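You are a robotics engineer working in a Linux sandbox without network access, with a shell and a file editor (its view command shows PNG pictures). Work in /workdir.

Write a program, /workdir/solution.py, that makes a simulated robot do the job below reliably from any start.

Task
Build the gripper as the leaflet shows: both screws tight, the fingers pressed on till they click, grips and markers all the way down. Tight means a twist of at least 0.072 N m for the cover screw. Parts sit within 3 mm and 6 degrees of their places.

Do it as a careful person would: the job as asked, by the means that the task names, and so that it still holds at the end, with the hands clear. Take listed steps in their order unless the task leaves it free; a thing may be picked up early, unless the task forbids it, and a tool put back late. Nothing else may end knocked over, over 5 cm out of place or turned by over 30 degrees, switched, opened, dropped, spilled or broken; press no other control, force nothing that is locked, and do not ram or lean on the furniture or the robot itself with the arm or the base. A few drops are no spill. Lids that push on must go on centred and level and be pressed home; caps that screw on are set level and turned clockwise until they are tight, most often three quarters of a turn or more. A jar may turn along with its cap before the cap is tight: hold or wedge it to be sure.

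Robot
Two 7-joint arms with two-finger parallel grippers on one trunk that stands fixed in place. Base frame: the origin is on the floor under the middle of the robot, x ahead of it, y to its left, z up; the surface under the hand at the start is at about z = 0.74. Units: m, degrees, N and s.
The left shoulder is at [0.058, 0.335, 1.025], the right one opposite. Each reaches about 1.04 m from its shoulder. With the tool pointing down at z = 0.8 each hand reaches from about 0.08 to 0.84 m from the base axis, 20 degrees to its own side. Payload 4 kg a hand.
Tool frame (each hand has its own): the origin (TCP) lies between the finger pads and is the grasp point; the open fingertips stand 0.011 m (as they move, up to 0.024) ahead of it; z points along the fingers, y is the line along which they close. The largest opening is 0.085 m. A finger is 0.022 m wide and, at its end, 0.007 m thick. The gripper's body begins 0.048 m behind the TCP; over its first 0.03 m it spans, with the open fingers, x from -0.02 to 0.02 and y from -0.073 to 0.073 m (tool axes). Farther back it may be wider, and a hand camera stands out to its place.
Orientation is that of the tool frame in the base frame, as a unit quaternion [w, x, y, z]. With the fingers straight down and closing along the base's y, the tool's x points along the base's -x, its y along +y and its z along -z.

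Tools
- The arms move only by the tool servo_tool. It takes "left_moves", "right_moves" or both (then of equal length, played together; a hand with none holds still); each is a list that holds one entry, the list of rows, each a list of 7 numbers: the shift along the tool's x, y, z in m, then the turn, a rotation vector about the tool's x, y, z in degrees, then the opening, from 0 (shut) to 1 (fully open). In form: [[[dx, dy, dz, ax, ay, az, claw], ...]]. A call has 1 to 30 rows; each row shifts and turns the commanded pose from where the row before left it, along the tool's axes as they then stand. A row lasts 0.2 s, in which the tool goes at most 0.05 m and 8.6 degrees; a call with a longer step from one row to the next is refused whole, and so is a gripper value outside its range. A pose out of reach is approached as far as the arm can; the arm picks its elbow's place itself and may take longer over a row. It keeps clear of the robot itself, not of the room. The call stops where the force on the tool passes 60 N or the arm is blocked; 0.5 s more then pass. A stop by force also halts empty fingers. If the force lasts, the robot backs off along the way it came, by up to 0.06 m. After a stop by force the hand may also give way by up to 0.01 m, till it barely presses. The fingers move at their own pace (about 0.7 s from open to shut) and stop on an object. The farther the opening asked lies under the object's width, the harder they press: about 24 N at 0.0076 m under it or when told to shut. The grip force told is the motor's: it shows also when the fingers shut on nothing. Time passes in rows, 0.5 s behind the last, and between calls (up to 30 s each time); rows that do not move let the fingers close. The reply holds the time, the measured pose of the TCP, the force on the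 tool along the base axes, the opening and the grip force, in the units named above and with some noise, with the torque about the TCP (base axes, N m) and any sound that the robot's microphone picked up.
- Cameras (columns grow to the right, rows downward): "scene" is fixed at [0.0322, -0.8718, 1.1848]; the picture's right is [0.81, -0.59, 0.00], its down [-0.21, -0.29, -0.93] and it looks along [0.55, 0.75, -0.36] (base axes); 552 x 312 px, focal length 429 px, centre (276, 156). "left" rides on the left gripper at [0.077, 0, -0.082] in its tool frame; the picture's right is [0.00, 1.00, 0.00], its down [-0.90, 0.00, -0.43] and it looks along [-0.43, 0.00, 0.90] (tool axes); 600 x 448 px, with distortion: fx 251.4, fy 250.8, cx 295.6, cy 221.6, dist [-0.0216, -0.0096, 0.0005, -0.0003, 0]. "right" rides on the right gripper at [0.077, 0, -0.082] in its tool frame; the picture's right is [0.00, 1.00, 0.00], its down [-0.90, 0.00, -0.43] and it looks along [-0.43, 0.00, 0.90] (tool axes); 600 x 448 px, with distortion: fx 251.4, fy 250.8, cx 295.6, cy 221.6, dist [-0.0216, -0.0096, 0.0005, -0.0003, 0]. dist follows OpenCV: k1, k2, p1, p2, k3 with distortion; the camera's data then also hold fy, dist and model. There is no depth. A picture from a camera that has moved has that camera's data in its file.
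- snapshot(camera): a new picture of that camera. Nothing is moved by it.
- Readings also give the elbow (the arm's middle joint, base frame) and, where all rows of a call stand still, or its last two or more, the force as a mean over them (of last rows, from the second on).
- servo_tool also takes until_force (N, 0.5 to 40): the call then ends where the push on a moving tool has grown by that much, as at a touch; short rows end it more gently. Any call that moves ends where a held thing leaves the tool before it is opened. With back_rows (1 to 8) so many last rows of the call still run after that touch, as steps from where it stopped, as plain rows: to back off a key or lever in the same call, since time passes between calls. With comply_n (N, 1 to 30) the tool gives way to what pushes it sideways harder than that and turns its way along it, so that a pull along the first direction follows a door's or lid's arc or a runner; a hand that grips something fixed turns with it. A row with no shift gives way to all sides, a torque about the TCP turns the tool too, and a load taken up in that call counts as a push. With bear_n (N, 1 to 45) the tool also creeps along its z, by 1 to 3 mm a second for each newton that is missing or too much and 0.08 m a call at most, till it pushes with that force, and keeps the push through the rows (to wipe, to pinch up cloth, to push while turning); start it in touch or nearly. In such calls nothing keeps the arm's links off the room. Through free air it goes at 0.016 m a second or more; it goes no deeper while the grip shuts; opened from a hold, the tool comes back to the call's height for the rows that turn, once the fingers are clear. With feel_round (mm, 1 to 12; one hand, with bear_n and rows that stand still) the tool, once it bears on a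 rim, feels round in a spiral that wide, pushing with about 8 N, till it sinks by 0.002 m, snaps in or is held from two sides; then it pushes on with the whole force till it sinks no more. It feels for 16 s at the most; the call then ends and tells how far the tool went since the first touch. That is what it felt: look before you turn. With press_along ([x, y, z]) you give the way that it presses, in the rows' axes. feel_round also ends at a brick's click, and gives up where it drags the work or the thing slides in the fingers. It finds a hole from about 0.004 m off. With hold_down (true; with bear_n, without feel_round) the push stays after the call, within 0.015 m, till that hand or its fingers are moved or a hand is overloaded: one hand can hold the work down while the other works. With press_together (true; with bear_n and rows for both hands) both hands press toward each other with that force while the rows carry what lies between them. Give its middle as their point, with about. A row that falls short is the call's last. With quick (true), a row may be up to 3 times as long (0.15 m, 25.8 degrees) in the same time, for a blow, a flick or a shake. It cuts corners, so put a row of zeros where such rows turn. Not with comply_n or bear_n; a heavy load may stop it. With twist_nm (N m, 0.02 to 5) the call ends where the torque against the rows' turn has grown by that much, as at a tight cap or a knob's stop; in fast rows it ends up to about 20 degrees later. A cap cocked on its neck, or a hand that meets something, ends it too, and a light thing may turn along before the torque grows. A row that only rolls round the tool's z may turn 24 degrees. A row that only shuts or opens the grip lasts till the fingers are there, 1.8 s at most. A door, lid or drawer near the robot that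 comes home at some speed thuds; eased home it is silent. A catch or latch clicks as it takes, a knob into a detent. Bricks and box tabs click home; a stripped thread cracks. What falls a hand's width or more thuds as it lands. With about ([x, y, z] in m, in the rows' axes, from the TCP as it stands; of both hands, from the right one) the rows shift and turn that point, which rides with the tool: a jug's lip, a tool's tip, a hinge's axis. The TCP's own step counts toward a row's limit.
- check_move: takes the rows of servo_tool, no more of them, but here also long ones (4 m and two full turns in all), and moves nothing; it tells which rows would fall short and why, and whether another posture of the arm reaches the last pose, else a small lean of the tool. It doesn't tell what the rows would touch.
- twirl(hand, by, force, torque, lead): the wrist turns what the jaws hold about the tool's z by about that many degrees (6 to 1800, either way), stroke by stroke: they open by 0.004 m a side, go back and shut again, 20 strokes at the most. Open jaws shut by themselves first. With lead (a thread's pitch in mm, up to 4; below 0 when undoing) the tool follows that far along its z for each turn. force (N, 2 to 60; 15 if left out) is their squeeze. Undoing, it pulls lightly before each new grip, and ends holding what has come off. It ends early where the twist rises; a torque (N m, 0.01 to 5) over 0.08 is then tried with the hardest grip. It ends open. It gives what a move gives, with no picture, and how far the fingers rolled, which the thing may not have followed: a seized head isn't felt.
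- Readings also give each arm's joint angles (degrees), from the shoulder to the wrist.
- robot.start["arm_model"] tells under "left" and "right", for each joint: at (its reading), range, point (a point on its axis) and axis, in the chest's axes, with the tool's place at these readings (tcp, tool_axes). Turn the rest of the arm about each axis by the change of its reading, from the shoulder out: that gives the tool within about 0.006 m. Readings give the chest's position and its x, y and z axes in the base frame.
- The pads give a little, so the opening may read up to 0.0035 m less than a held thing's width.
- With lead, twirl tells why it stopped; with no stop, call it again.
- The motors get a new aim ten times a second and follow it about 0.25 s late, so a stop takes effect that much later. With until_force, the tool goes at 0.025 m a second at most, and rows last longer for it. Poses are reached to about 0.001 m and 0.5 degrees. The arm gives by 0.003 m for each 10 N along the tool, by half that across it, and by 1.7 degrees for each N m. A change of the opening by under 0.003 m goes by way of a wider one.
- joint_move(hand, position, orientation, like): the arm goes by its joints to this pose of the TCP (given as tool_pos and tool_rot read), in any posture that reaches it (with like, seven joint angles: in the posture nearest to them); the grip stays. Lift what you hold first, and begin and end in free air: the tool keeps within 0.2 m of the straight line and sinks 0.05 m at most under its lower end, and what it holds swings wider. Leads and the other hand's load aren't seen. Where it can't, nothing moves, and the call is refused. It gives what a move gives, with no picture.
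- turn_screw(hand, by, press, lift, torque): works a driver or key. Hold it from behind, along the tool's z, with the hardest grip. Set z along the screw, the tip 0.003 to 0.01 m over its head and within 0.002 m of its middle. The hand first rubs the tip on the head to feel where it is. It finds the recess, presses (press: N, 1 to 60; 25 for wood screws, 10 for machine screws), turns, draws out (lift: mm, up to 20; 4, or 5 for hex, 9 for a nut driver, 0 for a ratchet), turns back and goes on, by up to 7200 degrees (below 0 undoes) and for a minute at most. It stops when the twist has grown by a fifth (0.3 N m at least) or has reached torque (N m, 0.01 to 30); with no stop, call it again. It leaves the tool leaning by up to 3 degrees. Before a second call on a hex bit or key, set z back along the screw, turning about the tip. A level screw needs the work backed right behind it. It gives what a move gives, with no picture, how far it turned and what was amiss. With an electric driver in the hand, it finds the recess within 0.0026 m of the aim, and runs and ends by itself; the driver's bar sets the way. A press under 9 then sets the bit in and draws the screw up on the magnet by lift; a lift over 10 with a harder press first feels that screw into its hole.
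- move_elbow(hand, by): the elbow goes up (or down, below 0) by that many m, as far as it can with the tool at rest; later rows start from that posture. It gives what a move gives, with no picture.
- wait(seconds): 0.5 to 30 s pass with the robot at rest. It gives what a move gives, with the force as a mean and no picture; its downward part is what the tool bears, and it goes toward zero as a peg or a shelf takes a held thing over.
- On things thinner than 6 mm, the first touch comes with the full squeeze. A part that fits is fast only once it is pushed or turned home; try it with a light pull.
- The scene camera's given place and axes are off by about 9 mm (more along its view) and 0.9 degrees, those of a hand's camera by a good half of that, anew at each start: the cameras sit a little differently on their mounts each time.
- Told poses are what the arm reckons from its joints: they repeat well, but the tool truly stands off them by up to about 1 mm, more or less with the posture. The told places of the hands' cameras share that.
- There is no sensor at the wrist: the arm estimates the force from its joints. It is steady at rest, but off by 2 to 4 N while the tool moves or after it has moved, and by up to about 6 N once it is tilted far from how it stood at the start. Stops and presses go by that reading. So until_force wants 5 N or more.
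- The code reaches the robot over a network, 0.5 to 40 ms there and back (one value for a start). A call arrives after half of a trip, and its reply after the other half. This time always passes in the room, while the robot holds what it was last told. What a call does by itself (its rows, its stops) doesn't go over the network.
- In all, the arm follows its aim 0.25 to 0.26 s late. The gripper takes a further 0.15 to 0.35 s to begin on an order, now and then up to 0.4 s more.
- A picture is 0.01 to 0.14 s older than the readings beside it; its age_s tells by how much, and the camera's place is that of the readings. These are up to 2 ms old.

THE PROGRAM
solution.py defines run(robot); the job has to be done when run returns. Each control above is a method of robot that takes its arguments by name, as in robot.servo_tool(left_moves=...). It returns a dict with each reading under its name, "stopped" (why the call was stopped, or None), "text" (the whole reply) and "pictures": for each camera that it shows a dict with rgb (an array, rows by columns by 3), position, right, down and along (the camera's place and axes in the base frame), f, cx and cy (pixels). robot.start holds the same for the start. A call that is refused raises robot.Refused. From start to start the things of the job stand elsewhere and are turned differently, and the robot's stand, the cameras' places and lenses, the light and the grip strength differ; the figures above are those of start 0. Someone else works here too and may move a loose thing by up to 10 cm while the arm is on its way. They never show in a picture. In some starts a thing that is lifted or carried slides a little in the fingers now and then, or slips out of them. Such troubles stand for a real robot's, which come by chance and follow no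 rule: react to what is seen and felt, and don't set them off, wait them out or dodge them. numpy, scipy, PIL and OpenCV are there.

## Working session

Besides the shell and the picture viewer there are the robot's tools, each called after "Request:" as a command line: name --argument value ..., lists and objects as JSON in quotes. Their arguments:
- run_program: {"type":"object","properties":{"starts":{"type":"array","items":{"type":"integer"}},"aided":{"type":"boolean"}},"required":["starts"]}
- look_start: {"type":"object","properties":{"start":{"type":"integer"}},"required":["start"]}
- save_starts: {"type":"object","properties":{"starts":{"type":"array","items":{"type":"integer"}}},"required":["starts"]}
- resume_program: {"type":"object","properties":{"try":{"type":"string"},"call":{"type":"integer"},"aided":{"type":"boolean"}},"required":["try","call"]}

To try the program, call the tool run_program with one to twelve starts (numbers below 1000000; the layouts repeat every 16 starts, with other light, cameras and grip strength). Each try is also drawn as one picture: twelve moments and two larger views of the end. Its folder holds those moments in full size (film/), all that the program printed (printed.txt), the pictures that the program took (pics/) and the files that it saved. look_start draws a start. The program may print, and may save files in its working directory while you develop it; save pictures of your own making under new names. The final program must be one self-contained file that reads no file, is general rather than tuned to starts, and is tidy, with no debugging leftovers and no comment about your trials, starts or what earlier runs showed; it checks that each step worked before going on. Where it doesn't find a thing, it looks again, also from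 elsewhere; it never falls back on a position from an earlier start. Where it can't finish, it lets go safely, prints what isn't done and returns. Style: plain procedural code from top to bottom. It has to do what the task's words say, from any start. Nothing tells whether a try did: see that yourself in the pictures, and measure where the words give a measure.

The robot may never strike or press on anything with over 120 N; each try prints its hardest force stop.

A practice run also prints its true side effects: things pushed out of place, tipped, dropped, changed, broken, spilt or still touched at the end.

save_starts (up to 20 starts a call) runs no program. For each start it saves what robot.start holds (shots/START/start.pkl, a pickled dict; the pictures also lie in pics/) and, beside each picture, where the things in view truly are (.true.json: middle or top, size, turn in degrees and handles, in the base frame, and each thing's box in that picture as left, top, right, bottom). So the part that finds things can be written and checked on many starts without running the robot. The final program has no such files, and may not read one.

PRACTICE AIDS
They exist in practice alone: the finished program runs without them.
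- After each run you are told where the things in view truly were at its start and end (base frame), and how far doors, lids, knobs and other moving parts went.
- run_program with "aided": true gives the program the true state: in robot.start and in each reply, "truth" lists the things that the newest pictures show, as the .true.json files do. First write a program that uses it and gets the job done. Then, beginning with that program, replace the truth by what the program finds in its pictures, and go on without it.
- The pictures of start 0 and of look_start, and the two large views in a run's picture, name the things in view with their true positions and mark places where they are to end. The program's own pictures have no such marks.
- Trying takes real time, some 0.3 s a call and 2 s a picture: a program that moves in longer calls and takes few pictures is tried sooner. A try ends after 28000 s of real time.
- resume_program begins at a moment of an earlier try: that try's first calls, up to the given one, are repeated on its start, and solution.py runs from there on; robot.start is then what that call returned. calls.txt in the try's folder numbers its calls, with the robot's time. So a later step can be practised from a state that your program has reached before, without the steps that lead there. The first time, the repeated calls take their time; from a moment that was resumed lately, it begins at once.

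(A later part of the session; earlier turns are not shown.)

```bash
cd /workdir; cat src/c_shapes.py src/d_vision.py
```

```text
# ---------------------------------------------------------------- shapes: convex solids, given in mm

def rect(x0, x1, y0, y1):
    return np.array([[x0, y0], [x1, y0], [x1, y1], [x0, y1]], float)


def disc(radius, x=0.0, corners=24):
    a = np.arange(corners) * 2 * np.pi / corners
    return np.c_[x + radius * np.cos(a), radius * np.sin(a)]


def ring(outline, z):
    return np.c_[outline, np.full(len(outline), z)] * MM


def prism(outline, z0, z1, top=None):
    return np.r_[ring(outline, z0), ring(outline if top is None else top, z1)]


def box(x0, x1, y0, y1, z0, z1):
    return prism(rect(x0, x1, y0, y1), z0, z1)


def capped(x0, x1, y0, y1, z0, z1, c):
    """A box whose top edges are chamfered."""
    return [box(x0, x1, y0, y1, z0, z1 - c), prism(rect(x0, x1, y0, y1), z1 - c, z1, rect(x0 + c, x1 - c, y0 + c, y1 - c))]


def around(solids, times=2):
    """The solids, repeated evenly round the z axis."""
    return [moved(turn("z", 360 * k / times), solid) for k in range(times) for solid in solids]


def normal(polygon):
    spokes = polygon - polygon.mean(-2, keepdims=True)
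    return unit(np.cross(spokes, np.roll(spokes, -1, -2)).sum(-2) * 1e9)


def planes_of(solid):
    """Outward normals and offsets of a solid's sides, bottom and top."""
    n = len(solid) // 2
    i, j = np.arange(n), (np.arange(n) + 1) % n
    sides, ends = solid[np.c_[i, j, n + j, n + i]], solid.reshape(2, n, 3)
    normals, middles = np.r_[normal(sides), normal(ends)], np.r_[sides.mean(1), ends.mean(1)]
    normals *= np.sign(np.sum(normals * (middles - solid.mean(0)), 1))[:, None]
    return np.c_[normals, np.sum(normals * middles, 1)]


def hull_of(solids):
    planes = [planes_of(solid) for solid in solids]
    return np.concatenate(planes), np.cumsum([0] + [len(p) for p in planes[:-1]])


def distance(hull, points):
    """About how far the points are outside a hull; below 0 inside."""
    planes, starts = hull
    return np.maximum.reduceat(points @ planes[:, :3].T - planes[:, 3], starts, 1).min(1)


def gap(A, T, B, far=0.03):
    """About the least distance, up to far, between shape B and shape A at pose T in B's axes."""
    least = far
    for points, other_shape in ((moved(T, A["corners"]), B), (moved(inv(T), B["corners"]), A)):
        corners = other_shape["corners"]
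        points = points[((points > corners.min(0) - far) & (points < corners.max(0) + far)).all(1)]
        if len(points):
            least = min(least, distance(other_shape["hull"], points).min())
    return least


def hidden(hull, points, eye):
    planes, starts = hull
    rate = (eye - points) @ planes[:, :3].T
    t = (planes[:, 3] - points @ planes[:, :3].T) / np.where(np.abs(rate) < 1e-12, 1e-12, rate)
    enter = np.maximum.reduceat(np.where(rate < 0, t, 0), starts, 1).clip(min=0)
    leave = np.minimum.reduceat(np.where(rate >= 0, t, 1), starts, 1).clip(max=1)
    return (enter < leave).any(1)


def probes_in(solids, hull):
    """A dozen points spread through a shape's inside, the first of them in its bulk."""
    corners = np.concatenate(solids)
    points = np.stack(np.meshgrid(*np.linspace(corners.min(0), corners.max(0), 21).T), -1).reshape(-1, 3)
    depth = -distance(hull, points)
    chosen = [points[depth.argmax()]]
    points = points[depth >= min(2.5 * MM, 0.4 * depth.max())]
    while len(chosen) < 12:
        chosen.append(points[norm(points[:, None] - chosen).min(1).argmax()])
    return np.array(chosen)


def shape_of(solids, drawings=(), step=1.0):
    """Points along the edges of joined solids and of outlines drawn on them, with what it takes to see them."""
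    hull, edges = hull_of(solids), []
    for solid in solids:
        n, faces = len(solid) // 2, planes_of(solid)[:, :3]
        for i in range(n):
            j = (i + 1) % n
            edges += [(solid[i], solid[j], faces[i], faces[n]), (solid[n + i], solid[n + j], faces[i], faces[n + 1]),
                      (solid[i], solid[n + i], faces[i], faces[(i - 1) % n])]
    creases = len(edges)
    for outline in drawings:
        edges += [(a, b, normal(outline), normal(outline)) for a, b in zip(outline, np.roll(outline, -1, 0))]
    a, b, face, mate = map(np.array, zip(*edges))
    counts = np.maximum(1, np.round(norm(b - a) / (step * MM))).astype(int)
    k = np.repeat(np.arange(len(edges)), counts)
    points = a[k] + (b - a)[k] * np.concatenate([(np.arange(c) + 0.5) / c for c in counts])[:, None]
    along, face, mate, drawn = unit(b - a)[k], face[k], mate[k], k >= creases
    turns = (np.arange(48) + 0.5) * 2 * np.pi / 48
    spokes = face[:, None] * np.cos(turns)[:, None] + np.cross(along, face)[:, None] * np.sin(turns)[:, None]
    inside = np.stack([distance(hull, points + 0.1 * MM * spokes[:, s]) < 1e-9 for s in range(48)], 1)
    share, rounded = inside.mean(1), (np.sum(face * mate, 1) > 0.9) & ~drawn
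    keep = np.flatnonzero(drawn | (rounded & (share < 0.55)) | ((np.abs(share - 0.5) > 0.05) & (share < 0.95)))
    keep = np.sort(keep[np.unique(np.round(np.c_[points / MM, np.abs(along)][keep] * 20), axis=0, return_index=True)[1]])
    skin = points + 0.03 * MM * unit((spokes * ~inside[:, :, None]).sum(1))
    return dict(solids=solids, hull=hull, corners=np.concatenate(solids), points=points[keep], along=along[keep],
                skin=skin[keep], face=face[keep], mate=mate[keep], rounded=rounded[keep], probes=probes_in(solids, hull))


def only(shape, keep):
    return dict(shape, **{key: shape[key][keep] for key in ("points", "along", "skin", "face", "mate", "rounded")})


def merged(pieces):
    """One shape made of several (shape, pose) pieces."""
    solids = [moved(T, solid) for shape, T in pieces for solid in shape["solids"]]
    whole = dict(solids=solids, hull=hull_of(solids), corners=np.concatenate(solids), probes=pieces[0][0]["probes"])
    whole["rounded"] = np.concatenate([shape["rounded"] for shape, _ in pieces])
    for key in ("points", "skin", "along", "face", "mate"):
        whole[key] = np.concatenate([shape[key] @ T[:3, :3].T + T[:3, 3] * (key in ("points", "skin")) for shape, T in pieces])
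    return whole


def make_shapes():
    """Every part stands on z = 0. A rack's origin is under its post, a finger's in its socket."""
    holes = lambda radius, z: around([ring(disc(radius, 60), z)])
    cog = prism(np.array([[8, -1.6], [11.8, -0.45], [11.8, 0.45], [8, 1.6]]), 0.5, 8.6)
    tooth = np.array([[-1.84, -12.5], [1.84, -12.5], [0.63, -9.2], [-0.63, -9.2]])
    screw = shape_of([prism(disc(2.1), 0.3, 15.7), prism(disc(4.4), 15.7, 19), prism(disc(4.4), 19, 20, disc(4))], [ring(disc(2.8), 20)], 0.7)
    page = turn("y", -60)
    rod = lambda x0, x1, r0, r1: moved(shift(z=0.0105) @ turn("y", 94), prism(disc(r0, corners=16), x0, x1, disc(r1, corners=16)))
    return dict(
        leaflet=dict(shape_of([prism(np.array([[0, 0], [195, 0], [153, 265]]), -210, 210)[:, [0, 2, 1]]],
                              [moved(page, ring(rect(22.5, 78.5, -195, -57.5), 0.1))], 4),
                     probes=moved(page, ring([(v, u) for v in (32, 69) for u in (-126, -66, -186, -96, -156)], 0))),
        screwdriver=dict(shape_of([rod(-101, -58, 13, 15.5), rod(-58, -9, 15.5, 10.5), rod(-9, 101, 3, 3)], step=2),
                         probes=ring([(x, y) for x in (-55, -15, -93, -35, -75) for y in (-5, 5)], 14)),
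        block=shape_of([box(-40, 40, -15.75, 15.75, 0.5, 14.5)], step=1.5),
        housing=shape_of([box(-71, 71, -29, 29, 0.5, 7.8)] + around([
            box(20.6, 71, -29, 29, 7.8, 42.1), box(45.2, 71, -29, 29, 42.1, 52.5), box(21.5, 45.2, 19.3, 29, 42.1, 52.5),
            box(21.5, 45.2, -29, -19.3, 42.1, 52.5), box(-12.3, 12.3, 11.6, 13, 7.8, 14)]), holes(2.6, 52.5), 1.5),
        cover=shape_of([box(-16.1, 16.1, -6.5, 6.5, 0.5, 7.8)] + around([
            box(-71, 71, 6.5, 29, 0.5, 7.8), box(48.1, 71, -6.5, 6.5, 0.5, 7.8)]), holes(2.7, 7.8), 1.5),
        servo=shape_of([box(-20, 20, -11, 11, 0.5, 32.1), prism(disc(4.9), 32.1, 33.8), prism(disc(3), 33.8, 43),
                        prism(disc(3), 43, 44, disc(2))]),
        pinion=shape_of([prism(disc(8.6, corners=28), 0.5, 9.9)] + around([moved(turn("z", 90), cog)], 14),
                        [ring(disc(3), 9.9)]),
        rack=shape_of([box(-7.7, 63.7, -18.9, -12.5, 0.5, 9.8), box(-7.7, 8, -12.5, 7.2, 0.5, 9.8),
                       *capped(-6, 6, -6, 6, 9.8, 19.4, 1), *capped(-4.55, 4.55, -4.55, 4.55, 19.4, 33.5, 1.2),
                       *[prism(tooth + [10.14 + k * TOOTH / MM, 0], 0.5, 9.8) for k in range(12)]]),
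        screw=only(screw, (np.abs(screw["points"][:, 2] - 0.0173) > 0.002) | (np.abs(screw["along"][:, 2]) > 0.9)),
        finger=shape_of([box(-8.55, 8.55, -8.5, 8.5, 0, 13.7), prism(rect(-8.55, 8.55, -8.5, 8.5), 13.7, 36, rect(-4, 8.55, -8.5, 8.5)),
                         *capped(-1.8, 6.26, -6, 6, 36, 54, 1.2), box(-30, -8.55, -7, 7, 9.2, 13.6),
                         box(-24.6, -17.6, -3.5, 3.5, 13.6, 22)]),
        grip=shape_of(capped(-8, 8, -10, 10, 0, 23.9, 2)),
        marker=shape_of([box(-9, 9, -9, 9, 0, 18.1)], [ring(rect(-7.16, 7.16, -7.16, 7.16), 18.1),
                        ring(rect(-5.17, -2.97, -5.17, 5.17), 18.1), ring(rect(-1.09, 5.17, -5.17, 5.17), 18.1)]))


# ---------------------------------------------------------------- the robot's own hand, in the tool frame

def fingertip(opening):
    """How far the fingertips stand ahead of the TCP."""
    return np.sqrt(0.0575 ** 2 - (opening / 2 - 0.0057) ** 2) - 0.033


def link(half_width, y0, z0, y1, z1, radius):
    """A flat bar between two pivots of the fingers' linkage."""
    ahead = unit(np.array([y1 - y0, z1 - z0])) * radius
    aside = ahead[::-1] * [1, -1]
    outline = np.array([[y0, z0] - ahead - aside, [y1, z1] + ahead - aside, [y1, z1] + ahead + aside, [y0, z0] - ahead + aside])
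    return prism(outline, -half_width, half_width)[:, [2, 0, 1]]


def hand_solids(opening, grown=0.0):
    """Both pads first, then the rest of the fingers, the body and the camera."""
    y, tip, g = opening / 2 / MM, fingertip(opening) / MM, grown
    crank = np.arcsin((y - 5.7) / 57.5) - np.arcsin(37 / 57.5)
    elbow = 30.6 + 31.5 * np.cos(crank) + 3.8 * np.sin(crank), -83.5 - 31.5 * np.sin(crank) - 3.8 * np.cos(crank)
    pad = box(-11 - g, 11 + g, y - g, y + 7.5 + g, tip - 37.5, tip + g)
    back = prism(rect(-8 - g, 8 + g, y + 1, y + 15 + g), tip - 46, tip - 9 + g, rect(-7.5 - g, 7.5 + g, y + 1, y + 12 + g))
    linkage = [link(13.5 + g, y + 7.5, tip - 44.5, y + 25.5, tip - 51, 6.5 + g), link(13.5 + g, y + 25.5, tip - 51, *elbow, 6 + g),
               link(19.5 + g, 13.2, -77.5, y + 7.5, tip - 44.5, 6 + g)]
    return around([pad]) + around([back] + linkage) + [box(-30 - g, 30 + g, -40, 40, -140, -57 + g), box(-62, 40, -45, 45, -220, -100)]


def hand_shape(opening):
    """The hand with its camera and wrist, for keeping clear of things."""
    return outside_of_hand(round(min(opening, FULL_WIDTH) / MM * 2) / 2 * MM)


@functools.lru_cache(None)
def outside_of_hand(opening):
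    solids, points = hand_solids(opening) + [box(30, 102, -24, 24, -135, -70), box(-48, 48, -48, 48, -340, -220)], []
    for solid in solids:
        low, high = solid[:4], solid[4:]
        for a, b in ((low, high), (low, np.roll(low, 1, 0)), (high, np.roll(high, 1, 0)), (high, np.roll(high, 2, 0))):
            steps = np.linspace(0, 1, int(norm(b - a).max() / (0.005 if len(points) < 8 else 0.016)) + 2)
            points.append((a + (b - a) * steps[:, None, None]).reshape(-1, 3))
    return dict(solids=solids, hull=hull_of(solids), corners=np.unique(np.round(np.concatenate(points), 6), axis=0))


def pads_shape(opening):
    """The two pads as the hand's own camera sees them: dark faces, cut corners and a light strip on the side."""
    y, tip = opening / 2 / MM, fingertip(opening) / MM
    outline = np.array([[10.9, -37.4], [10.9, -3.4], [7.5, 0], [-7.5, 0], [-10.9, -3.4], [-10.9, -37.4]]) + [0, tip]
    pad = prism(outline, y + 0.15, y + 6.83)[:, [0, 2, 1]]
    strip = ring(rect(y + 1.57, y + 6.83, tip - 37.4, tip - 3.4), 10.9)[:, [2, 0, 1]]
    shape = shape_of([pad, pad * [1, -1, 1]], [strip, strip * [1, -1, 1]], step=0.7)
    return only(shape, (shape["points"][:, 0] < 10.8 * MM) | (np.abs(shape["points"][:, 1]) > (y + 0.2) * MM))

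# ---------------------------------------------------------------- seeing

def look(hand):
    picture = dict(world["robot"].snapshot(camera=hand)["pictures"][hand])
    picture.update(hand=hand, opening=width(hand), load=world["held"][hand], tool=told_camera(picture) @ inv(world["told_mount"][hand]))
    return picture


def camera(picture):
    return picture["tool"] @ world["mount"][picture["hand"]]


def pixels(picture, seen):
    """Where points, given in the camera's axes, fall in the picture."""
    x, y = (seen[..., k] / seen[..., 2].clip(min=0.01) for k in (0, 1))
    k1, k2, p1, p2, k3 = picture.get("dist", [0] * 5)
    r2 = np.minimum(x * x + y * y, 3)
    scale = 1 + k1 * r2 + k2 * r2 ** 2 + k3 * r2 ** 3
    u, v = x * scale + 2 * p1 * x * y + p2 * (r2 + 2 * x * x), y * scale + p1 * (r2 + 2 * y * y) + 2 * p2 * x * y
    return np.stack([picture["f"] * u + picture["cx"], picture.get("fy", picture["f"]) * v + picture["cy"]], -1) - 0.5


def project(picture, points):
    return pixels(picture, moved(inv(camera(picture)), points))


def rays(picture, uv):
    """The lines of sight of these pixels, in the camera's axes."""
    lens = np.array([[picture["f"], 0, picture["cx"]], [0, picture.get("fy", picture["f"]), picture["cy"]], [0, 0, 1]])
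    xy = cv2.undistortPoints(np.reshape(uv, (-1, 1, 2)) + 0.5, lens, np.array(picture.get("dist", [0.0] * 5)))[:, 0]
    return np.c_[xy, np.ones(len(xy))]


def on_level(picture, uv, z):
    """The points at height z that these pixels show."""
    C = camera(picture)
    sight = rays(picture, uv) @ C[:3, :3].T
    return C[:3, 3] + sight * ((z - C[2, 3]) / sight[:, 2].clip(max=-0.05))[:, None]


def in_frame(picture, uv, border=4):
    return ((uv > border) & (uv < np.array(picture["rgb"].shape[1::-1]) - 1 - border)).all(-1)


def smooth(picture):
    if "smooth" not in picture:
        picture["smooth"] = cv2.GaussianBlur(picture["rgb"].astype(np.float32), (0, 0), 0.6)
    return picture["smooth"]


def sample(image, uv):
    uv = uv.astype(np.float32)
    return cv2.remap(image, uv[..., 0], uv[..., 1], cv2.INTER_CUBIC, borderMode=cv2.BORDER_REPLICATE)


def own_hand(picture):
    """The hand as something that hides the view: its hull and pose."""
    if "hull" not in picture:
        picture["hull"] = hull_of(hand_solids(picture["opening"], grown=0.8)[:-1])
    return picture["hull"], picture["tool"]


def edges_in_view(picture, shape, T, screens=()):
    """Indices of the shape's edge points that the picture shows. Screens are (hull, pose) pairs that may hide them."""
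    C = camera(picture)
    eye = moved(inv(T), C[:3, 3])
    sight = eye - shape["points"]
    outline = (np.sum(sight * shape["face"], 1) > 0) != (np.sum(sight * shape["mate"], 1) > 0)
    k = np.flatnonzero((outline | ~shape["rounded"]) & in_frame(picture, project(picture, moved(T, shape["points"]))))
    for hull, S in [(shape["hull"], T), *screens]:
        if len(k):
            k = k[~hidden(hull, moved(inv(S) @ T, shape["skin"][k]), moved(inv(S), C[:3, 3]))]
    return k


def edge_offsets(picture, uv, across, reach):
    """For each point, how far across its edge the picture's nearest clear edge lies, and how strong that is."""
    s = np.arange(-reach - 1.5, reach + 1.51, 0.25)
    line = uv[:, None] + across[:, None] * s[:, None]
    profile = sum(sample(smooth(picture), line + across[:, None, ::-1] * [k, -k]) for k in (-1, 0, 1)) / 3
    slope, s = norm(profile[:, 4:] - profile[:, :-4]) / (profile[:, 2:-2].mean(2) / 255 + 0.25), s[2:-2]
    peak = (slope[:, 2:-2] >= slope[:, 1:-3]) & (slope[:, 2:-2] >= slope[:, 3:-1])
    merit = peak * np.sqrt(slope[:, 2:-2]) * np.exp(-0.5 * (s[2:-2] / (0.7 * reach)) ** 2)
    k, row = merit.argmax(1) + 2, np.arange(len(uv))
    a, b, c = slope[row, k - 2], slope[row, k], slope[row, k + 2]
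    return s[k] + np.clip(0.25 * (a - c) / np.minimum(a - 2 * b + c, -1e-6), -0.25, 0.25), b * (merit.max(1) > 0)


def evidence(picture, shape, T, k, reach):
    """What the picture says about a small motion of the shape in its own axes: normal equations and edge support.

    Bright areas bloom into their darker neighbours; how far they do is fitted along with the motion."""
    if len(k) < 4:
        return np.zeros((6, 6)), np.zeros(6), np.zeros(0)
    M, points = inv(camera(picture)) @ T, shape["points"][k]
    uv = pixels(picture, moved(M, points))
    rates = np.stack([pixels(picture, moved(M, points + 1e-5 * axis)) - uv for axis in np.eye(3)], 1) / 1e-5
    along = np.sum(rates * shape["along"][k][:, :, None], 1)
    across = unit(along)[:, ::-1] * [1, -1]
    offset, strength = edge_offsets(picture, uv, across, reach)
    gain = np.sum(rates * across[:, None], 2)
    sides = sample(smooth(picture), uv[:, None] + across[:, None] * (offset[:, None] + [-2, 2])[..., None]).mean(2).clip(min=1)
    bloom = np.c_[np.diff(sides) / sides.sum(1, keepdims=True), np.diff(np.clip((sides - 205) / 40, 0, 1))]
    jacobian = np.c_[gain, np.cross(points, gain), bloom]
    clear = np.clip((strength - 5) / 15, 0, 1)
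    weight = clear * np.clip(norm(along) * MM / 2, 0, 1) / (1 + (offset / (0.3 * reach)) ** 2) / 0.6 ** 2
    H, b = jacobian.T @ (jacobian * weight[:, None]), jacobian.T @ (weight * offset)
    share = H[:6, 6:] @ np.linalg.inv(H[6:, 6:] + np.eye(2))
    return H[:6, :6] - share @ H[6:, :6], b[:6] - share @ b[6:], clear * (np.abs(offset) < 0.8)


def adjoint(T):
    """Takes a small motion from a pose's own axes into those that the pose is given in."""
    rot, A = T[:3, :3], np.zeros((6, 6))
    A[:3, :3] = A[3:, 3:] = rot
    A[:3, 3:] = np.cross(T[:3, 3], rot.T).T
    return A


def belief(mm, degrees, axes=np.eye(4)):
    """The information matrix of a pose that is known to within so many mm and degrees along given axes."""
    A = adjoint(inv(axes))
    return A.T @ np.diag(1 / np.r_[np.broadcast_to(mm, 3) * MM, np.radians(np.broadcast_to(degrees, 3))] ** 2) @ A


def loosened(H, b, slack):
    """Normal equations after allowing for an error that all their measurements share."""
    gain = np.eye(6) - H @ np.linalg.inv(H + slack)
    return gain @ H, gain @ b


def fit(shape, T, views, expected, sureness, reaches=(3, 2, 1.5, 1.2)):
    """Fits a shape's pose to (picture, screens) views and an expected pose. Returns it and the share of edges found."""
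    for n, reach in enumerate(reaches):
        if n % 2 == 0:
            shown = [edges_in_view(picture, shape, T, screens) for picture, screens in views]
        H, b, support = sureness.copy(), sureness @ untwist(inv(T) @ expected), []
        for (picture, _), k in zip(views, shown):
            more_H, more_b, found = evidence(picture, shape, T, k, reach)
            more_H, more_b = loosened(more_H, more_b, belief(0.12, 0.2))
            H, b, support = H + more_H, b + more_b, [*support, *found]
        T = T @ twist(np.linalg.solve(H, b))
    return T, np.sum(support) / (len(support) + 5)


def edge_maps(picture):
    """For eight directions, how clearly an edge runs across that direction at or beside each pixel."""
    if "edges" not in picture:
        image = smooth(picture)
        du, dv = (cv2.Sobel(image, cv2.CV_32F, k, 1 - k) / 8 / (image.mean(2, keepdims=True) / 255 + 0.25) for k in (1, 0))
        slopes = np.array([norm(du * np.cos(a) + dv * np.sin(a)) for a in np.arange(8, dtype=np.float32) * np.pi / 8])
        clear = np.clip(slopes - 1.3 * np.roll(slopes, 4, 0) - 2, 0, None)
        picture["edges"] = np.array([cv2.GaussianBlur(cv2.dilate(c / (c + 12), np.ones((3, 3))), (0, 0), 0.8) for c in clear])
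    return picture["edges"]


def slide(picture, shape, T, screens, span):
    """Slides a shape's edges over the picture, by up to span pixels. Returns the best match and its shift in pixels."""
    k = edges_in_view(picture, shape, T, screens)
    if len(k) < 8:
        return 0.0, np.zeros(2)
    k = k[::1 + len(k) // 150]
    uv = project(picture, moved(T, shape["points"][k]))
    along = project(picture, moved(T, shape["points"][k] + 1e-4 * shape["along"][k])) - uv
    direction = np.round(np.arctan2(along[:, 0], -along[:, 1]) * 8 / np.pi).astype(int) % 8
    maps, steps = edge_maps(picture), np.arange(-span, span + 1)
    u, v = (np.clip(np.round(uv[:, [n]]).astype(int) + steps, 0, maps.shape[2 - n] - 1) for n in (0, 1))
    match = maps[direction[:, None, None], v[:, :, None], u[:, None, :]].sum(0) / (len(k) + 5)
    return match.max(), steps[list(np.unravel_index(match.argmax(), match.shape))][::-1]


def calibrate(hand, pictures):
    """Finds where a hand's camera really sits, from its open pads in the mean of several pictures."""
    told = world["mount"][hand] = world["told_mount"][hand]
    mean = {key: pictures[0][key] for key in ("f", "fy", "cx", "cy", "dist", "hand") if key in pictures[0]}
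    mean.update(rgb=np.mean([picture["rgb"] for picture in pictures], 0), tool=np.eye(4))
    opening = pictures[0]["opening"]
    pads, linkage, sight = pads_shape(opening), hull_of(hand_solids(opening, 0.5)[2:-1]), moved(inv(told), [0, 0, 0])
    results = []
    for depth in np.arange(-12, 13, 3) * MM:
        T = shift(*told[:3, :3] @ unit(sight) * depth)
        step = slide(mean, pads, T, [(linkage, T)], 28)[1]
        T = shift(*told[:3, :2] @ step * (sight[2] + depth) / mean["f"]) @ T
        for reaches in ((4, 3, 2), (2, 1.5, 1.2, 1.2)):
            T, support = fit(pads, T, [(mean, [(linkage, T)])], np.eye(4), belief(6, 0.35, told), reaches)
        results.append((support, T))
    support, T = max(results, key=lambda result: result[0])
    if support < 0.55:
        raise Trouble("the " + hand + " camera does not show the fingers clearly")
    world["mount"][hand] = inv(T) @ told
    return support
```

```bash
cd /workdir; cat src/e_find.py src/f_plan.py
```

```text
# ---------------------------------------------------------------- finding things on the table

# hue from and to, saturation from and to, brightness (as a share of the ground's) from and to
COLOURS = dict(dark=(0, 360, 0, 0.35, 0, 0.62), pale=(0, 360, 0, 0.26, 0.36, 9), blue=(205, 232, 0.45, 1, 0, 9),
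               purple=(240, 310, 0.18, 1, 0, 9), orange=(12, 34, 0.5, 1, 0, 9), brass=(34, 70, 0.42, 1, 0, 9),
               wood=(25, 46, 0.28, 0.6, 0.6, 9), red=(-25, 14, 0.3, 1, 0, 9))
UNSEEN = -1

# how many there are, in how many ways round each looks the same, and its colours; the largest come first
KINDS = dict(leaflet=(1, 1, "blue"), housing=(1, 2, "dark"), cover=(1, 2, "blue"), screwdriver=(1, 1, "dark red"),
             block=(1, 2, "wood"), servo=(1, 2, "purple pale"), finger=(2, 1, "orange"), pinion=(1, 14, "brass dark"),
             grip=(2, 2, "dark"), rack=(2, 1, "pale"), marker=(2, 4, "pale dark"), screw=(2, 12, "pale dark"))


def shape(thing):
    return world["shapes"][thing["kind"]]


def housing():
    return next(thing for thing in world["things"] if thing["kind"] == "housing")


def middle(thing):
    corners = shape(thing)["corners"]
    return moved(thing["pose"], (corners.min(0) + corners.max(0)) / 2)


def apart(things, *but):
    return [thing for thing in things if not any(thing is one for one in but)]


def screens(picture, spot, *but):
    """What can hide a spot in a picture: the hand, what it holds, and the things near by."""
    found = [own_hand(picture)]
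    if picture["load"] and apart([picture["load"]], *but):
        found.append((shape(picture["load"])["hull"], picture["tool"] @ picture["load"]["in_hand"]))
    return found + [(shape(thing)["hull"], thing["pose"]) for thing in apart(world["things"], *but)
                    if norm(middle(thing) - spot) < 0.07 + np.abs(shape(thing)["corners"]).max()]


def dot(radius):
    return cv2.getStructuringElement(cv2.MORPH_ELLIPSE, (2 * radius + 1, 2 * radius + 1))


def covered(picture, hull, T):
    """The pixels in which a hull hides what lies beyond it."""
    rows, columns = picture["rgb"].shape[:2]
    uv = np.stack(np.meshgrid(np.arange(1.5, columns, 4), np.arange(1.5, rows, 4)), -1)
    M = inv(T) @ camera(picture)
    mask = hidden(hull, moved(M, rays(picture, uv) * 0.3), M[:3, 3]).reshape(uv.shape[:2]).astype(np.uint8)
    return cv2.dilate(cv2.resize(mask, (columns, rows), interpolation=cv2.INTER_NEAREST), dot(5)) > 0


def colour_map(picture):
    """For each pixel: 0 on wide plain ground, UNSEEN behind the hand, else a bit for each of the COLOURS that fits."""
    if "colours" not in picture:
        image, hand = cv2.GaussianBlur(picture["rgb"].astype(np.float32), (0, 0), 1.0), covered(picture, *own_hand(picture))
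        du, dv = (cv2.Sobel(image, cv2.CV_32F, k, 1 - k) / 8 for k in (1, 0))
        slope = np.sqrt((du ** 2 + dv ** 2).sum(2)) / (image.mean(2) / 255 + 0.25)
        calm = ((slope < max(5.0, 2.8 * np.median(slope[~hand]))) & ~hand).astype(np.uint8)
        count, patch, stats, _ = cv2.connectedComponentsWithStats(cv2.morphologyEx(calm, cv2.MORPH_OPEN, dot(5)), connectivity=4)
        tint = np.array([np.bincount(patch.ravel(), image[..., k].ravel(), count) for k in range(3)]).T / stats[:, 4:] + 1
        area, light = stats[:, 4] * (np.arange(count) > 0), np.percentile(image[~hand].max(1), 65)
        hue, strength, _ = cv2.cvtColor(tint[None].astype(np.float32), cv2.COLOR_RGB2HSV)[0].T
        wide = (area > 5000) & (strength < np.where(hue < 60, 0.3, 0.46)) & (tint.max(1) > 0.58 * light)
        ground = wide | (area > 250) & (np.abs(np.log(tint[:, None] / tint[wide])).max(2) < 0.1).any(1)
        hue, strength, bright = cv2.split(cv2.cvtColor(smooth(picture), cv2.COLOR_RGB2HSV))
        bits = np.full(hue.shape, 1 << len(COLOURS), np.int16)
        for k, (h0, h1, s0, s1, b0, b1) in enumerate(COLOURS.values()):
            bits[((hue - h0) % 360 <= h1 - h0) & (strength >= s0) & (strength <= s1) & (bright >= b0 * light) & (bright <= b1 * light)] |= 1 << k
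        bits[ground[patch]] = 0
        bits[hand] = UNSEEN
        picture["colours"] = bits
    return picture["colours"]


def silhouette(picture, things):
    blot = np.zeros(picture["rgb"].shape[:2], np.uint8)
    for thing in things:
        view = inv(camera(picture)) @ thing["pose"]
        for solid in shape(thing)["solids"]:
            if np.ptp(solid, axis=0).max() > 0.15:
                solid = np.linspace(solid[:, None], solid, 12).reshape(-1, 3)
            seen = moved(view, solid)
            seen = seen[norm(seen[:, :2]) < 1.7 * seen[:, 2]]
            if len(seen) > 2:
                cv2.fillConvexPoly(blot, cv2.convexHull(np.round(pixels(picture, seen)).astype(np.int32)), 1)
    return blot


def unexplained(picture):
    """The colour map without the things that are known."""
    return np.where(cv2.dilate(silhouette(picture, world["things"]), dot(3)) > 0, UNSEEN, colour_map(picture))


def standing_free(thing, maps):
    """The share of plain ground in a band round a thing."""
    band = [0]
    for picture, colours in maps:
        blot, size = silhouette(picture, [thing]), int(picture["f"] * 0.01 / norm(camera(picture)[:3, 3] - middle(thing))) + 3
        band += list(colours[(cv2.dilate(blot, dot(size + 4)) > cv2.dilate(blot, dot(size))) & (colours != UNSEEN)] == 0)
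    return np.mean(band)


def showing(maps, points, bits):
    """For each point, in how many of the (picture, colour map) pairs it shows one of these colours, and how many show it."""
    yes, seen = np.zeros(len(points)), np.zeros(len(points))
    for picture, colours in maps:
        near = np.flatnonzero(norm(points - camera(picture)[:3, 3]) < 0.5)
        uv = project(picture, points[near])
        inside = in_frame(picture, uv, 1)
        found = colours[tuple(np.round(uv[inside]).astype(int).T[::-1])]
        seen[near[inside]] += found != UNSEEN
        yes[near[inside]] += (found != UNSEEN) & (found & bits > 0)
    return yes, seen


def table_grid(low, high, z, step=0.002):
    return np.stack(np.meshgrid(np.arange(low[0], high[0], step), np.arange(low[1], high[1], step), [z], indexing="ij"), -1)[:, :, 0]


def best_views(maps, spot, most=4):
    """The pictures that show a spot best."""
    clear = [picture for picture, _ in maps if showing([(picture, colour_map(picture))], spot[None], 0)[1][0]]
    return sorted(clear, key=lambda picture: norm(camera(picture)[:3, 3] - spot))[:most]


def edge_match(views, model, T, shifts):
    """How well a shape's edges match (picture, screens) views at each of several shifts from a pose."""
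    total, count = np.zeros(len(shifts)), 8
    for picture, hiding in views:
        k = edges_in_view(picture, model, T, hiding)
        points = moved(T, model["points"][k])
        along = project(picture, points + 1e-4 * model["along"][k] @ T[:3, :3].T) - project(picture, points)
        direction = np.round(np.arctan2(along[:, 0], -along[:, 1]) * 8 / np.pi).astype(int) % 8
        maps, uv = edge_maps(picture), np.round(project(picture, points + shifts[:, None])).astype(int)
        total += maps[direction, uv[..., 1].clip(0, maps.shape[1] - 1), uv[..., 0].clip(0, maps.shape[2] - 1)].sum(1)
        count += len(k)
    return total / count


def guesses(kind, rest, maps, low, high):
    """Poses, with their rating, at which a kind of thing resting in one way fits the pictures' colours and edges."""
    model, (_, turns, colours) = world["shapes"][kind], KINDS[kind]
    bits = [1 << list(COLOURS).index(colour) for colour in colours.split()]
    probes, found = moved(rest, model["probes"]), []
    cells = table_grid(low, high, world["table"] + probes[0, 2]).reshape(-1, 3)
    yes, seen = showing(maps, cells, sum(bits))
    cells = cells[(yes > 0.7 * seen) & (seen >= min(2, (len(maps) + 1) // 2))]
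    cells = cells[np.max([showing(maps, cells + step, bits[0])[0] for step in np.r_[np.eye(3), -np.eye(3)] * 0.006], 0) > 0]
    sparse = only(model, slice(None, None, 1 + len(model["points"]) // 220))
    span = 360 / turns if lean(rest) < 1 else 360
    reach = min(0.08, norm((moved(rest, model["corners"]) - probes[0])[:, :2]).max())
    for yaw in np.linspace(0, span, int(np.ceil(np.radians(span) * reach / 0.0035)), endpoint=False):
        spots, misses, spokes = cells, np.zeros(len(cells)), moved(turn("z", yaw), probes - probes[0])
        for spoke in spokes[1:]:
            yes, seen = showing(maps, spots + spoke, sum(bits))
            misses = misses + 1 - (yes + 0.3) / (seen + 0.5) / 0.95
            spots, misses = spots[misses < 2.6], misses[misses < 2.6]
        tiles = np.unique(np.round(spots / 0.06), axis=0, return_inverse=True)[1].ravel()
        for tile in np.unique(tiles):
            group = spots[tiles == tile]
            T = shift(*group.mean(0)) @ turn("z", yaw) @ shift(*-probes[0]) @ rest
            views = [(picture, [own_hand(picture)]) for picture in best_views(maps, group.mean(0))]
            match = edge_match(views, sparse, T, group - group.mean(0)) - 0.04 * misses[tiles == tile]
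            found.append((match.max(), shift(*group[match.argmax()] - group.mean(0)) @ T))
    return found


def rests_of(kind):
    """The poses in which a thing can rest on the table, upright first."""
    model, rests = world["shapes"][kind], [np.eye(4)]
    corners = model["corners"]
    inner = np.stack(np.meshgrid(*np.linspace(corners.min(0), corners.max(0), 25).T), -1).reshape(-1, 3)
    centre, faces = inner[distance(model["hull"], inner) < 0].mean(0), spatial.ConvexHull(corners).equations
    for face in sorted(faces, key=lambda face: abs(face[1]) - face[:3] @ centre - face[3]):
        rest = pose(Rotation.align_vectors([-UP], [face[:3]])[0].as_matrix(), -face[3] * UP)
        foot = centre - face[:3] * (face[:3] @ centre + face[3])
        sides = faces[faces[:, :3] @ face[:3] < 0.9999]
        stable = ((sides[:, :3] @ foot + sides[:, 3]) / norm(np.cross(sides[:, :3], face[:3])).clip(min=1e-6)).max() < -0.04 * norm(foot - centre)
        turns = KINDS[kind][1]
        if stable and all(np.degrees(np.arccos(np.clip((rest @ turn("z", 360 * k / turns))[2, :3] @ one[2, :3], -1, 1))) > 16
                          for one in rests for k in range(turns)):
            rests.append(rest)
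    return rests


def level(thing, T):
    """The pose that a thing would have if it rested level on the table."""
    rest = thing["rest"]
    at = T @ inv(rest)
    return shift(at[0, 3], at[1, 3], world["table"]) @ turn("z", heading(at)) @ rest


def measure(thing, pictures, start=None, reaches=(3, 2, 1.5, 1.2)):
    """Fits the pose of a thing on the table to pictures; returns the pose and the share of its edges found."""
    T = thing["pose"] if start is None else start
    views = [(picture, screens(picture, T[:3, 3], thing)) for picture in pictures]
    return fit(shape(thing), T, views, level(thing, T), belief([20, 20, 1.2], [1.5, 1.5, 20], inv(thing["rest"])), reaches)


def find(kind, pictures, low, high, rests=(np.eye(4),)):
    """New things of a kind within a patch of the table, the likeliest first."""
    maps = [(picture, unexplained(picture)) for picture in pictures]
    options = [(match, T, rest) for rest in rests for match, T in guesses(kind, rest, maps, low, high)]
    tried, found = [], []
    for match, T, rest in sorted(options, key=lambda option: -option[0]):
        near = [S for S in tried if norm(T[:3, 3] - S[:3, 3]) < 0.03]
        if len(tried) < 14 and len(near) < 4 and all(norm(T[:3, 3] - S[:3, 3]) > 0.004 or angle(S, T) > 25 for S in near):
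            tried.append(T)
            thing = dict(kind=kind, pose=T, rest=rest)
            views = best_views(maps, moved(T, shape(thing)["probes"][0]))
            thing["pose"], support = measure(thing, views)
            free = 1 if kind == "leaflet" else standing_free(thing, [pair for pair in maps if any(pair[0] is one for one in views)])
            thing["rating"] = (match + support) / 2 * min(1, 0.4 + free)
            found.append(thing)
    distinct = []
    for thing in sorted(found, key=lambda thing: -thing["rating"]):
        if all(distance(shape(one)["hull"], moved(inv(one["pose"]) @ thing["pose"], shape(thing)["probes"])).min() > 0.004 for one in distinct):
            distinct.append(thing)
    return distinct
# ---------------------------------------------------------------- planning grasps and places

# Where the pads may pinch a part, in mm: the point, the hand's turn about the part's z, and the width there.
# The first list is for fitting the part; the second serves only to move it, turn it over or hold it still.
PINCHES = dict(
    housing=([(x, 0, 26, 0, 58) for x in (32, -32)], [(x, 0, 46, 0, 58) for x in (52, -52)]),
    servo=([(0, 0, 23, 0, 22)], [(0, 0, 18, 90, 40)]),
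    pinion=([(0, 0, 5, 90, 23.3)], []),
    rack=([(0, 0, 26.5, yaw, 9.1) for yaw in (90, 270)],
          [(0, 0, 26.5, yaw, 9.1) for yaw in (0, 180)] + [(25, -14.05, 5, yaw, 9.7) for yaw in (0, 180)]),
    cover=([(0, 0, 4.9, 0, 58)], [(x, 0, 4.9, 0, 58) for x in (25, -25)]),
    screw=([(0, 0, 20, 0, 8.9)], []),
    finger=([(1, 0, 20, yaw, 17) for yaw in (0, 180)], [(2.23, 0, 44, yaw, 8.1) for yaw in (90, 270)]),
    grip=([(0, 0, 12, 0, 20), (0, 0, 12, 90, 16)], []),
    marker=([(x, 0, 12, yaw, 18) for x in (0, -3, 3) for yaw in (0, 180)], [(0, 0, 10, yaw, 18) for yaw in (90, 270)]))


def alike(kind):
    """The turns after which a part is the same again; the bar on a marker leaves none."""
    turns = 1 if kind == "marker" else KINDS[kind][1]
    return [turn("z", 360 * k / turns) for k in range(turns)]


def cheapest(options):
    return min(options, key=lambda option: option[0], default=(np.inf, None))


def clearance(T, opening, *but):
    """The least distance between a hand at a pose and the known things."""
    return min([0.03] + [gap(hand_shape(opening), inv(thing["pose"]) @ T, shape(thing)) - 3 * MM * (thing["kind"] == "leaflet")
                         for thing in apart(world["things"], *but) if norm(middle(thing) - T[:3, 3]) < 0.45])


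def crowding(room, wanted=0.008):
    return np.inf if room < 0.4 * MM else 3 * max(0.0, 1 - room / wanted) ** 2


def cruise():
    """A height of the TCP at which the hand and its load pass over all the parts."""
    tops = [moved(thing["pose"], shape(thing)["corners"])[:, 2].max() for thing in world["things"] if thing["kind"] in PINCHES]
    return max([world["table"] + 0.055] + tops) + 0.07


def in_reach(hand, T):
    return norm((T @ shift(z=-0.31))[:3, 3] - shoulder(hand)) < 0.73


def effort(hand, T):
    return route(hand, T, cruise())[0] if in_reach(hand, T) else np.inf


def holds(thing, pinches, tilts, rests):
    """The (cost, tool pose in the part's axes, width) of each grasp that stays off the table in all these rests."""
    found = []
    for x, y, z, yaw, wide in pinches:
        hand = hand_shape((wide + 2) * MM)
        margin = np.where(hand["corners"][:, 2] > -0.02, 1.7, 8) * MM
        for tilt in tilts:
            for depth, aside in sorted(itertools.product((6, 4.5, 3, 2), (0, 4, -4, 8, -8)), key=lambda o: abs(o[1]) / 3 - o[0]):
                G = tool_down(np.array([x, y, z]) * MM, yaw, tilt) @ shift(aside * MM, 0, depth * MM - fingertip(wide * MM))
                fits = [S @ G for S in alike(thing["kind"]) if all(
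                    lean(rest @ S @ G, DOWN) < 62 and (moved(rest @ S @ G, hand["corners"])[:, 2] > margin).all() for rest in rests)]
                if fits and gap(hand, G, shape(thing)) > 0.4 * MM:
                    found += [(abs(tilt) / 25 + abs(aside) / 10 + (6 - depth) / 5, H, wide * MM) for H in fits]
                    break
    return found


def plan_grasp(thing, grasps, onward):
    """The cost and the (hand, grasp, width, opening) of the best way to take a thing; onward rates what comes after."""
    options = []
    for cost, G, wide in grasps:
        T = thing["pose"] @ G
        hands = [hand for hand in HANDS if in_reach(hand, T)]
        if hands:
            more, opening = cheapest((crowding(min(clearance(T, wide + extra, thing), clearance(T @ shift(z=-0.04), wide + extra, thing),
                                                   2 * gap(hand_shape(wide + extra), G, shape(thing)) + 2 * MM)) + (0.022 - extra) * 60,
                                      min(wide + extra, FULL_WIDTH)) for extra in (0.022, 0.012, 0.006))
            options += [(cost + more, cost + more + angle(world["aim"][hand], T) / 340, hand, G, wide, opening) for hand in hands]
    best, rated = (np.inf, None), 0
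    for cost, least, hand, G, wide, opening in sorted(options, key=lambda option: option[1]):
        if least >= best[0] or rated >= 10:
            break
        cost += effort(hand, thing["pose"] @ G @ shift(z=-0.065)) + 0.2 * effort(hand, thing["pose"] @ G)
        cost += onward(hand, G, wide) if cost < best[0] else 0
        best, rated = cheapest([best, (cost, (hand, G, wide, opening))]), rated + (best[0] < np.inf)
    return best


def plan_seat(hand, kind, G, wide, seat, depth):
    """The cost of the best way round to fit a part that is held so, and that turn."""
    work, options = housing(), []
    for S in alike(kind):
        eye = (seat @ S @ shift(z=depth + 0.008) @ G @ world["mount"][hand])[:3, 3]
        blind = hidden(shape(work)["hull"], moved(seat, [[0, 0, depth + MM]]), eye)[0]
        room = crowding(clearance(work["pose"] @ seat @ S @ G, wide + 0.008), 0.004)
        T = work["pose"] @ seat @ S @ shift(z=depth) @ G
        options.append((room + 4 * blind + angle(world["aim"][hand], T) / 340, T, S))
    best, rated = (np.inf, None), 0
    for cost, T, S in sorted(options, key=lambda option: option[0]):
        if cost < best[0] and rated < 4:
            best, rated = cheapest([best, (cost + effort(hand, T), S)]), rated + (best[0] < np.inf)
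    return best


def map_ground(pictures):
    """Notes how far each spot of the table is from a mat's edge or from something unknown."""
    grid = table_grid(*BENCH, world["table"], CELL)
    cells, tint, count = grid.reshape(-1, 3), np.zeros((grid[..., 0].size, 3)), np.zeros(grid[..., 0].size)
    for picture in pictures:
        plain = np.flatnonzero(np.subtract(*showing([(picture, colour_map(picture))], cells, -1)) < 0)
        colour = np.log(smooth(picture)[tuple(np.round(project(picture, cells[plain])).astype(int).T[::-1])] + 1)
        tint[plain] += colour - colour.mean(1, keepdims=True)
        count[plain] += 1
    unknown = (count == 0).reshape(grid.shape[:2])
    nearest = ndimage.distance_transform_edt(unknown, return_distances=False, return_indices=True)
    tint = ndimage.median_filter((tint / np.maximum(count, 1)[:, None]).reshape(grid.shape)[tuple(nearest)], (5, 5, 1))
    edge = norm(ndimage.maximum_filter(tint, (3, 3, 1)) - ndimage.minimum_filter(tint, (3, 3, 1))) > 0.09
    strange = ndimage.binary_opening(unknown, np.ones((3, 3))) & (room_map() > 0.03)
    world["flat"] = ndimage.distance_transform_edt(~(edge | strange), CELL)


def cell_of(points):
    return np.round((points[..., :2] - BENCH[0]) / CELL).astype(int)


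def room_map(*but):
    """How far each spot of the table is from the known things."""
    free = np.ones(table_grid(*BENCH, 0, CELL).shape[:2], np.uint8)
    for thing in apart(world["things"], *but):
        cv2.fillConvexPoly(free, cv2.convexHull(cell_of(moved(thing["pose"], shape(thing)["corners"]))[:, ::-1].astype(np.int32)), 0)
    return ndimage.distance_transform_edt(free, CELL)


def site_costs(spots, footprint, *but):
    """How ill each spot suits a thing with this footprint: it should be flat, roomy and handy for both arms."""
    rows, columns = np.moveaxis(cell_of(spots[:, None] + footprint), -1, 0)
    flat, room = (field[rows.clip(0, field.shape[0] - 1), columns.clip(0, field.shape[1] - 1)].min(1)
                  for field in (world["flat"], room_map(*but)))
    stretch = np.max([norm((spots - shoulder(hand))[:, :2]) for hand in HANDS], 0)
    return (8 * (1 - flat / 0.016).clip(min=0) + 10 * (1 - room / 0.065).clip(min=0) ** 2 + 20 * (room < 0.015)
            + 250 * (stretch - 0.48).clip(min=0) ** 2 + 300 * (0.39 - spots[:, 0]).clip(min=0) ** 2)


def best_site(footprint, *but):
    spots = table_grid((0.33, -0.35), (0.66, 0.35), world["table"], 0.01).reshape(-1, 3)
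    costs = site_costs(spots, footprint, *but)
    return costs.min(), spots[costs.argmin()]
```

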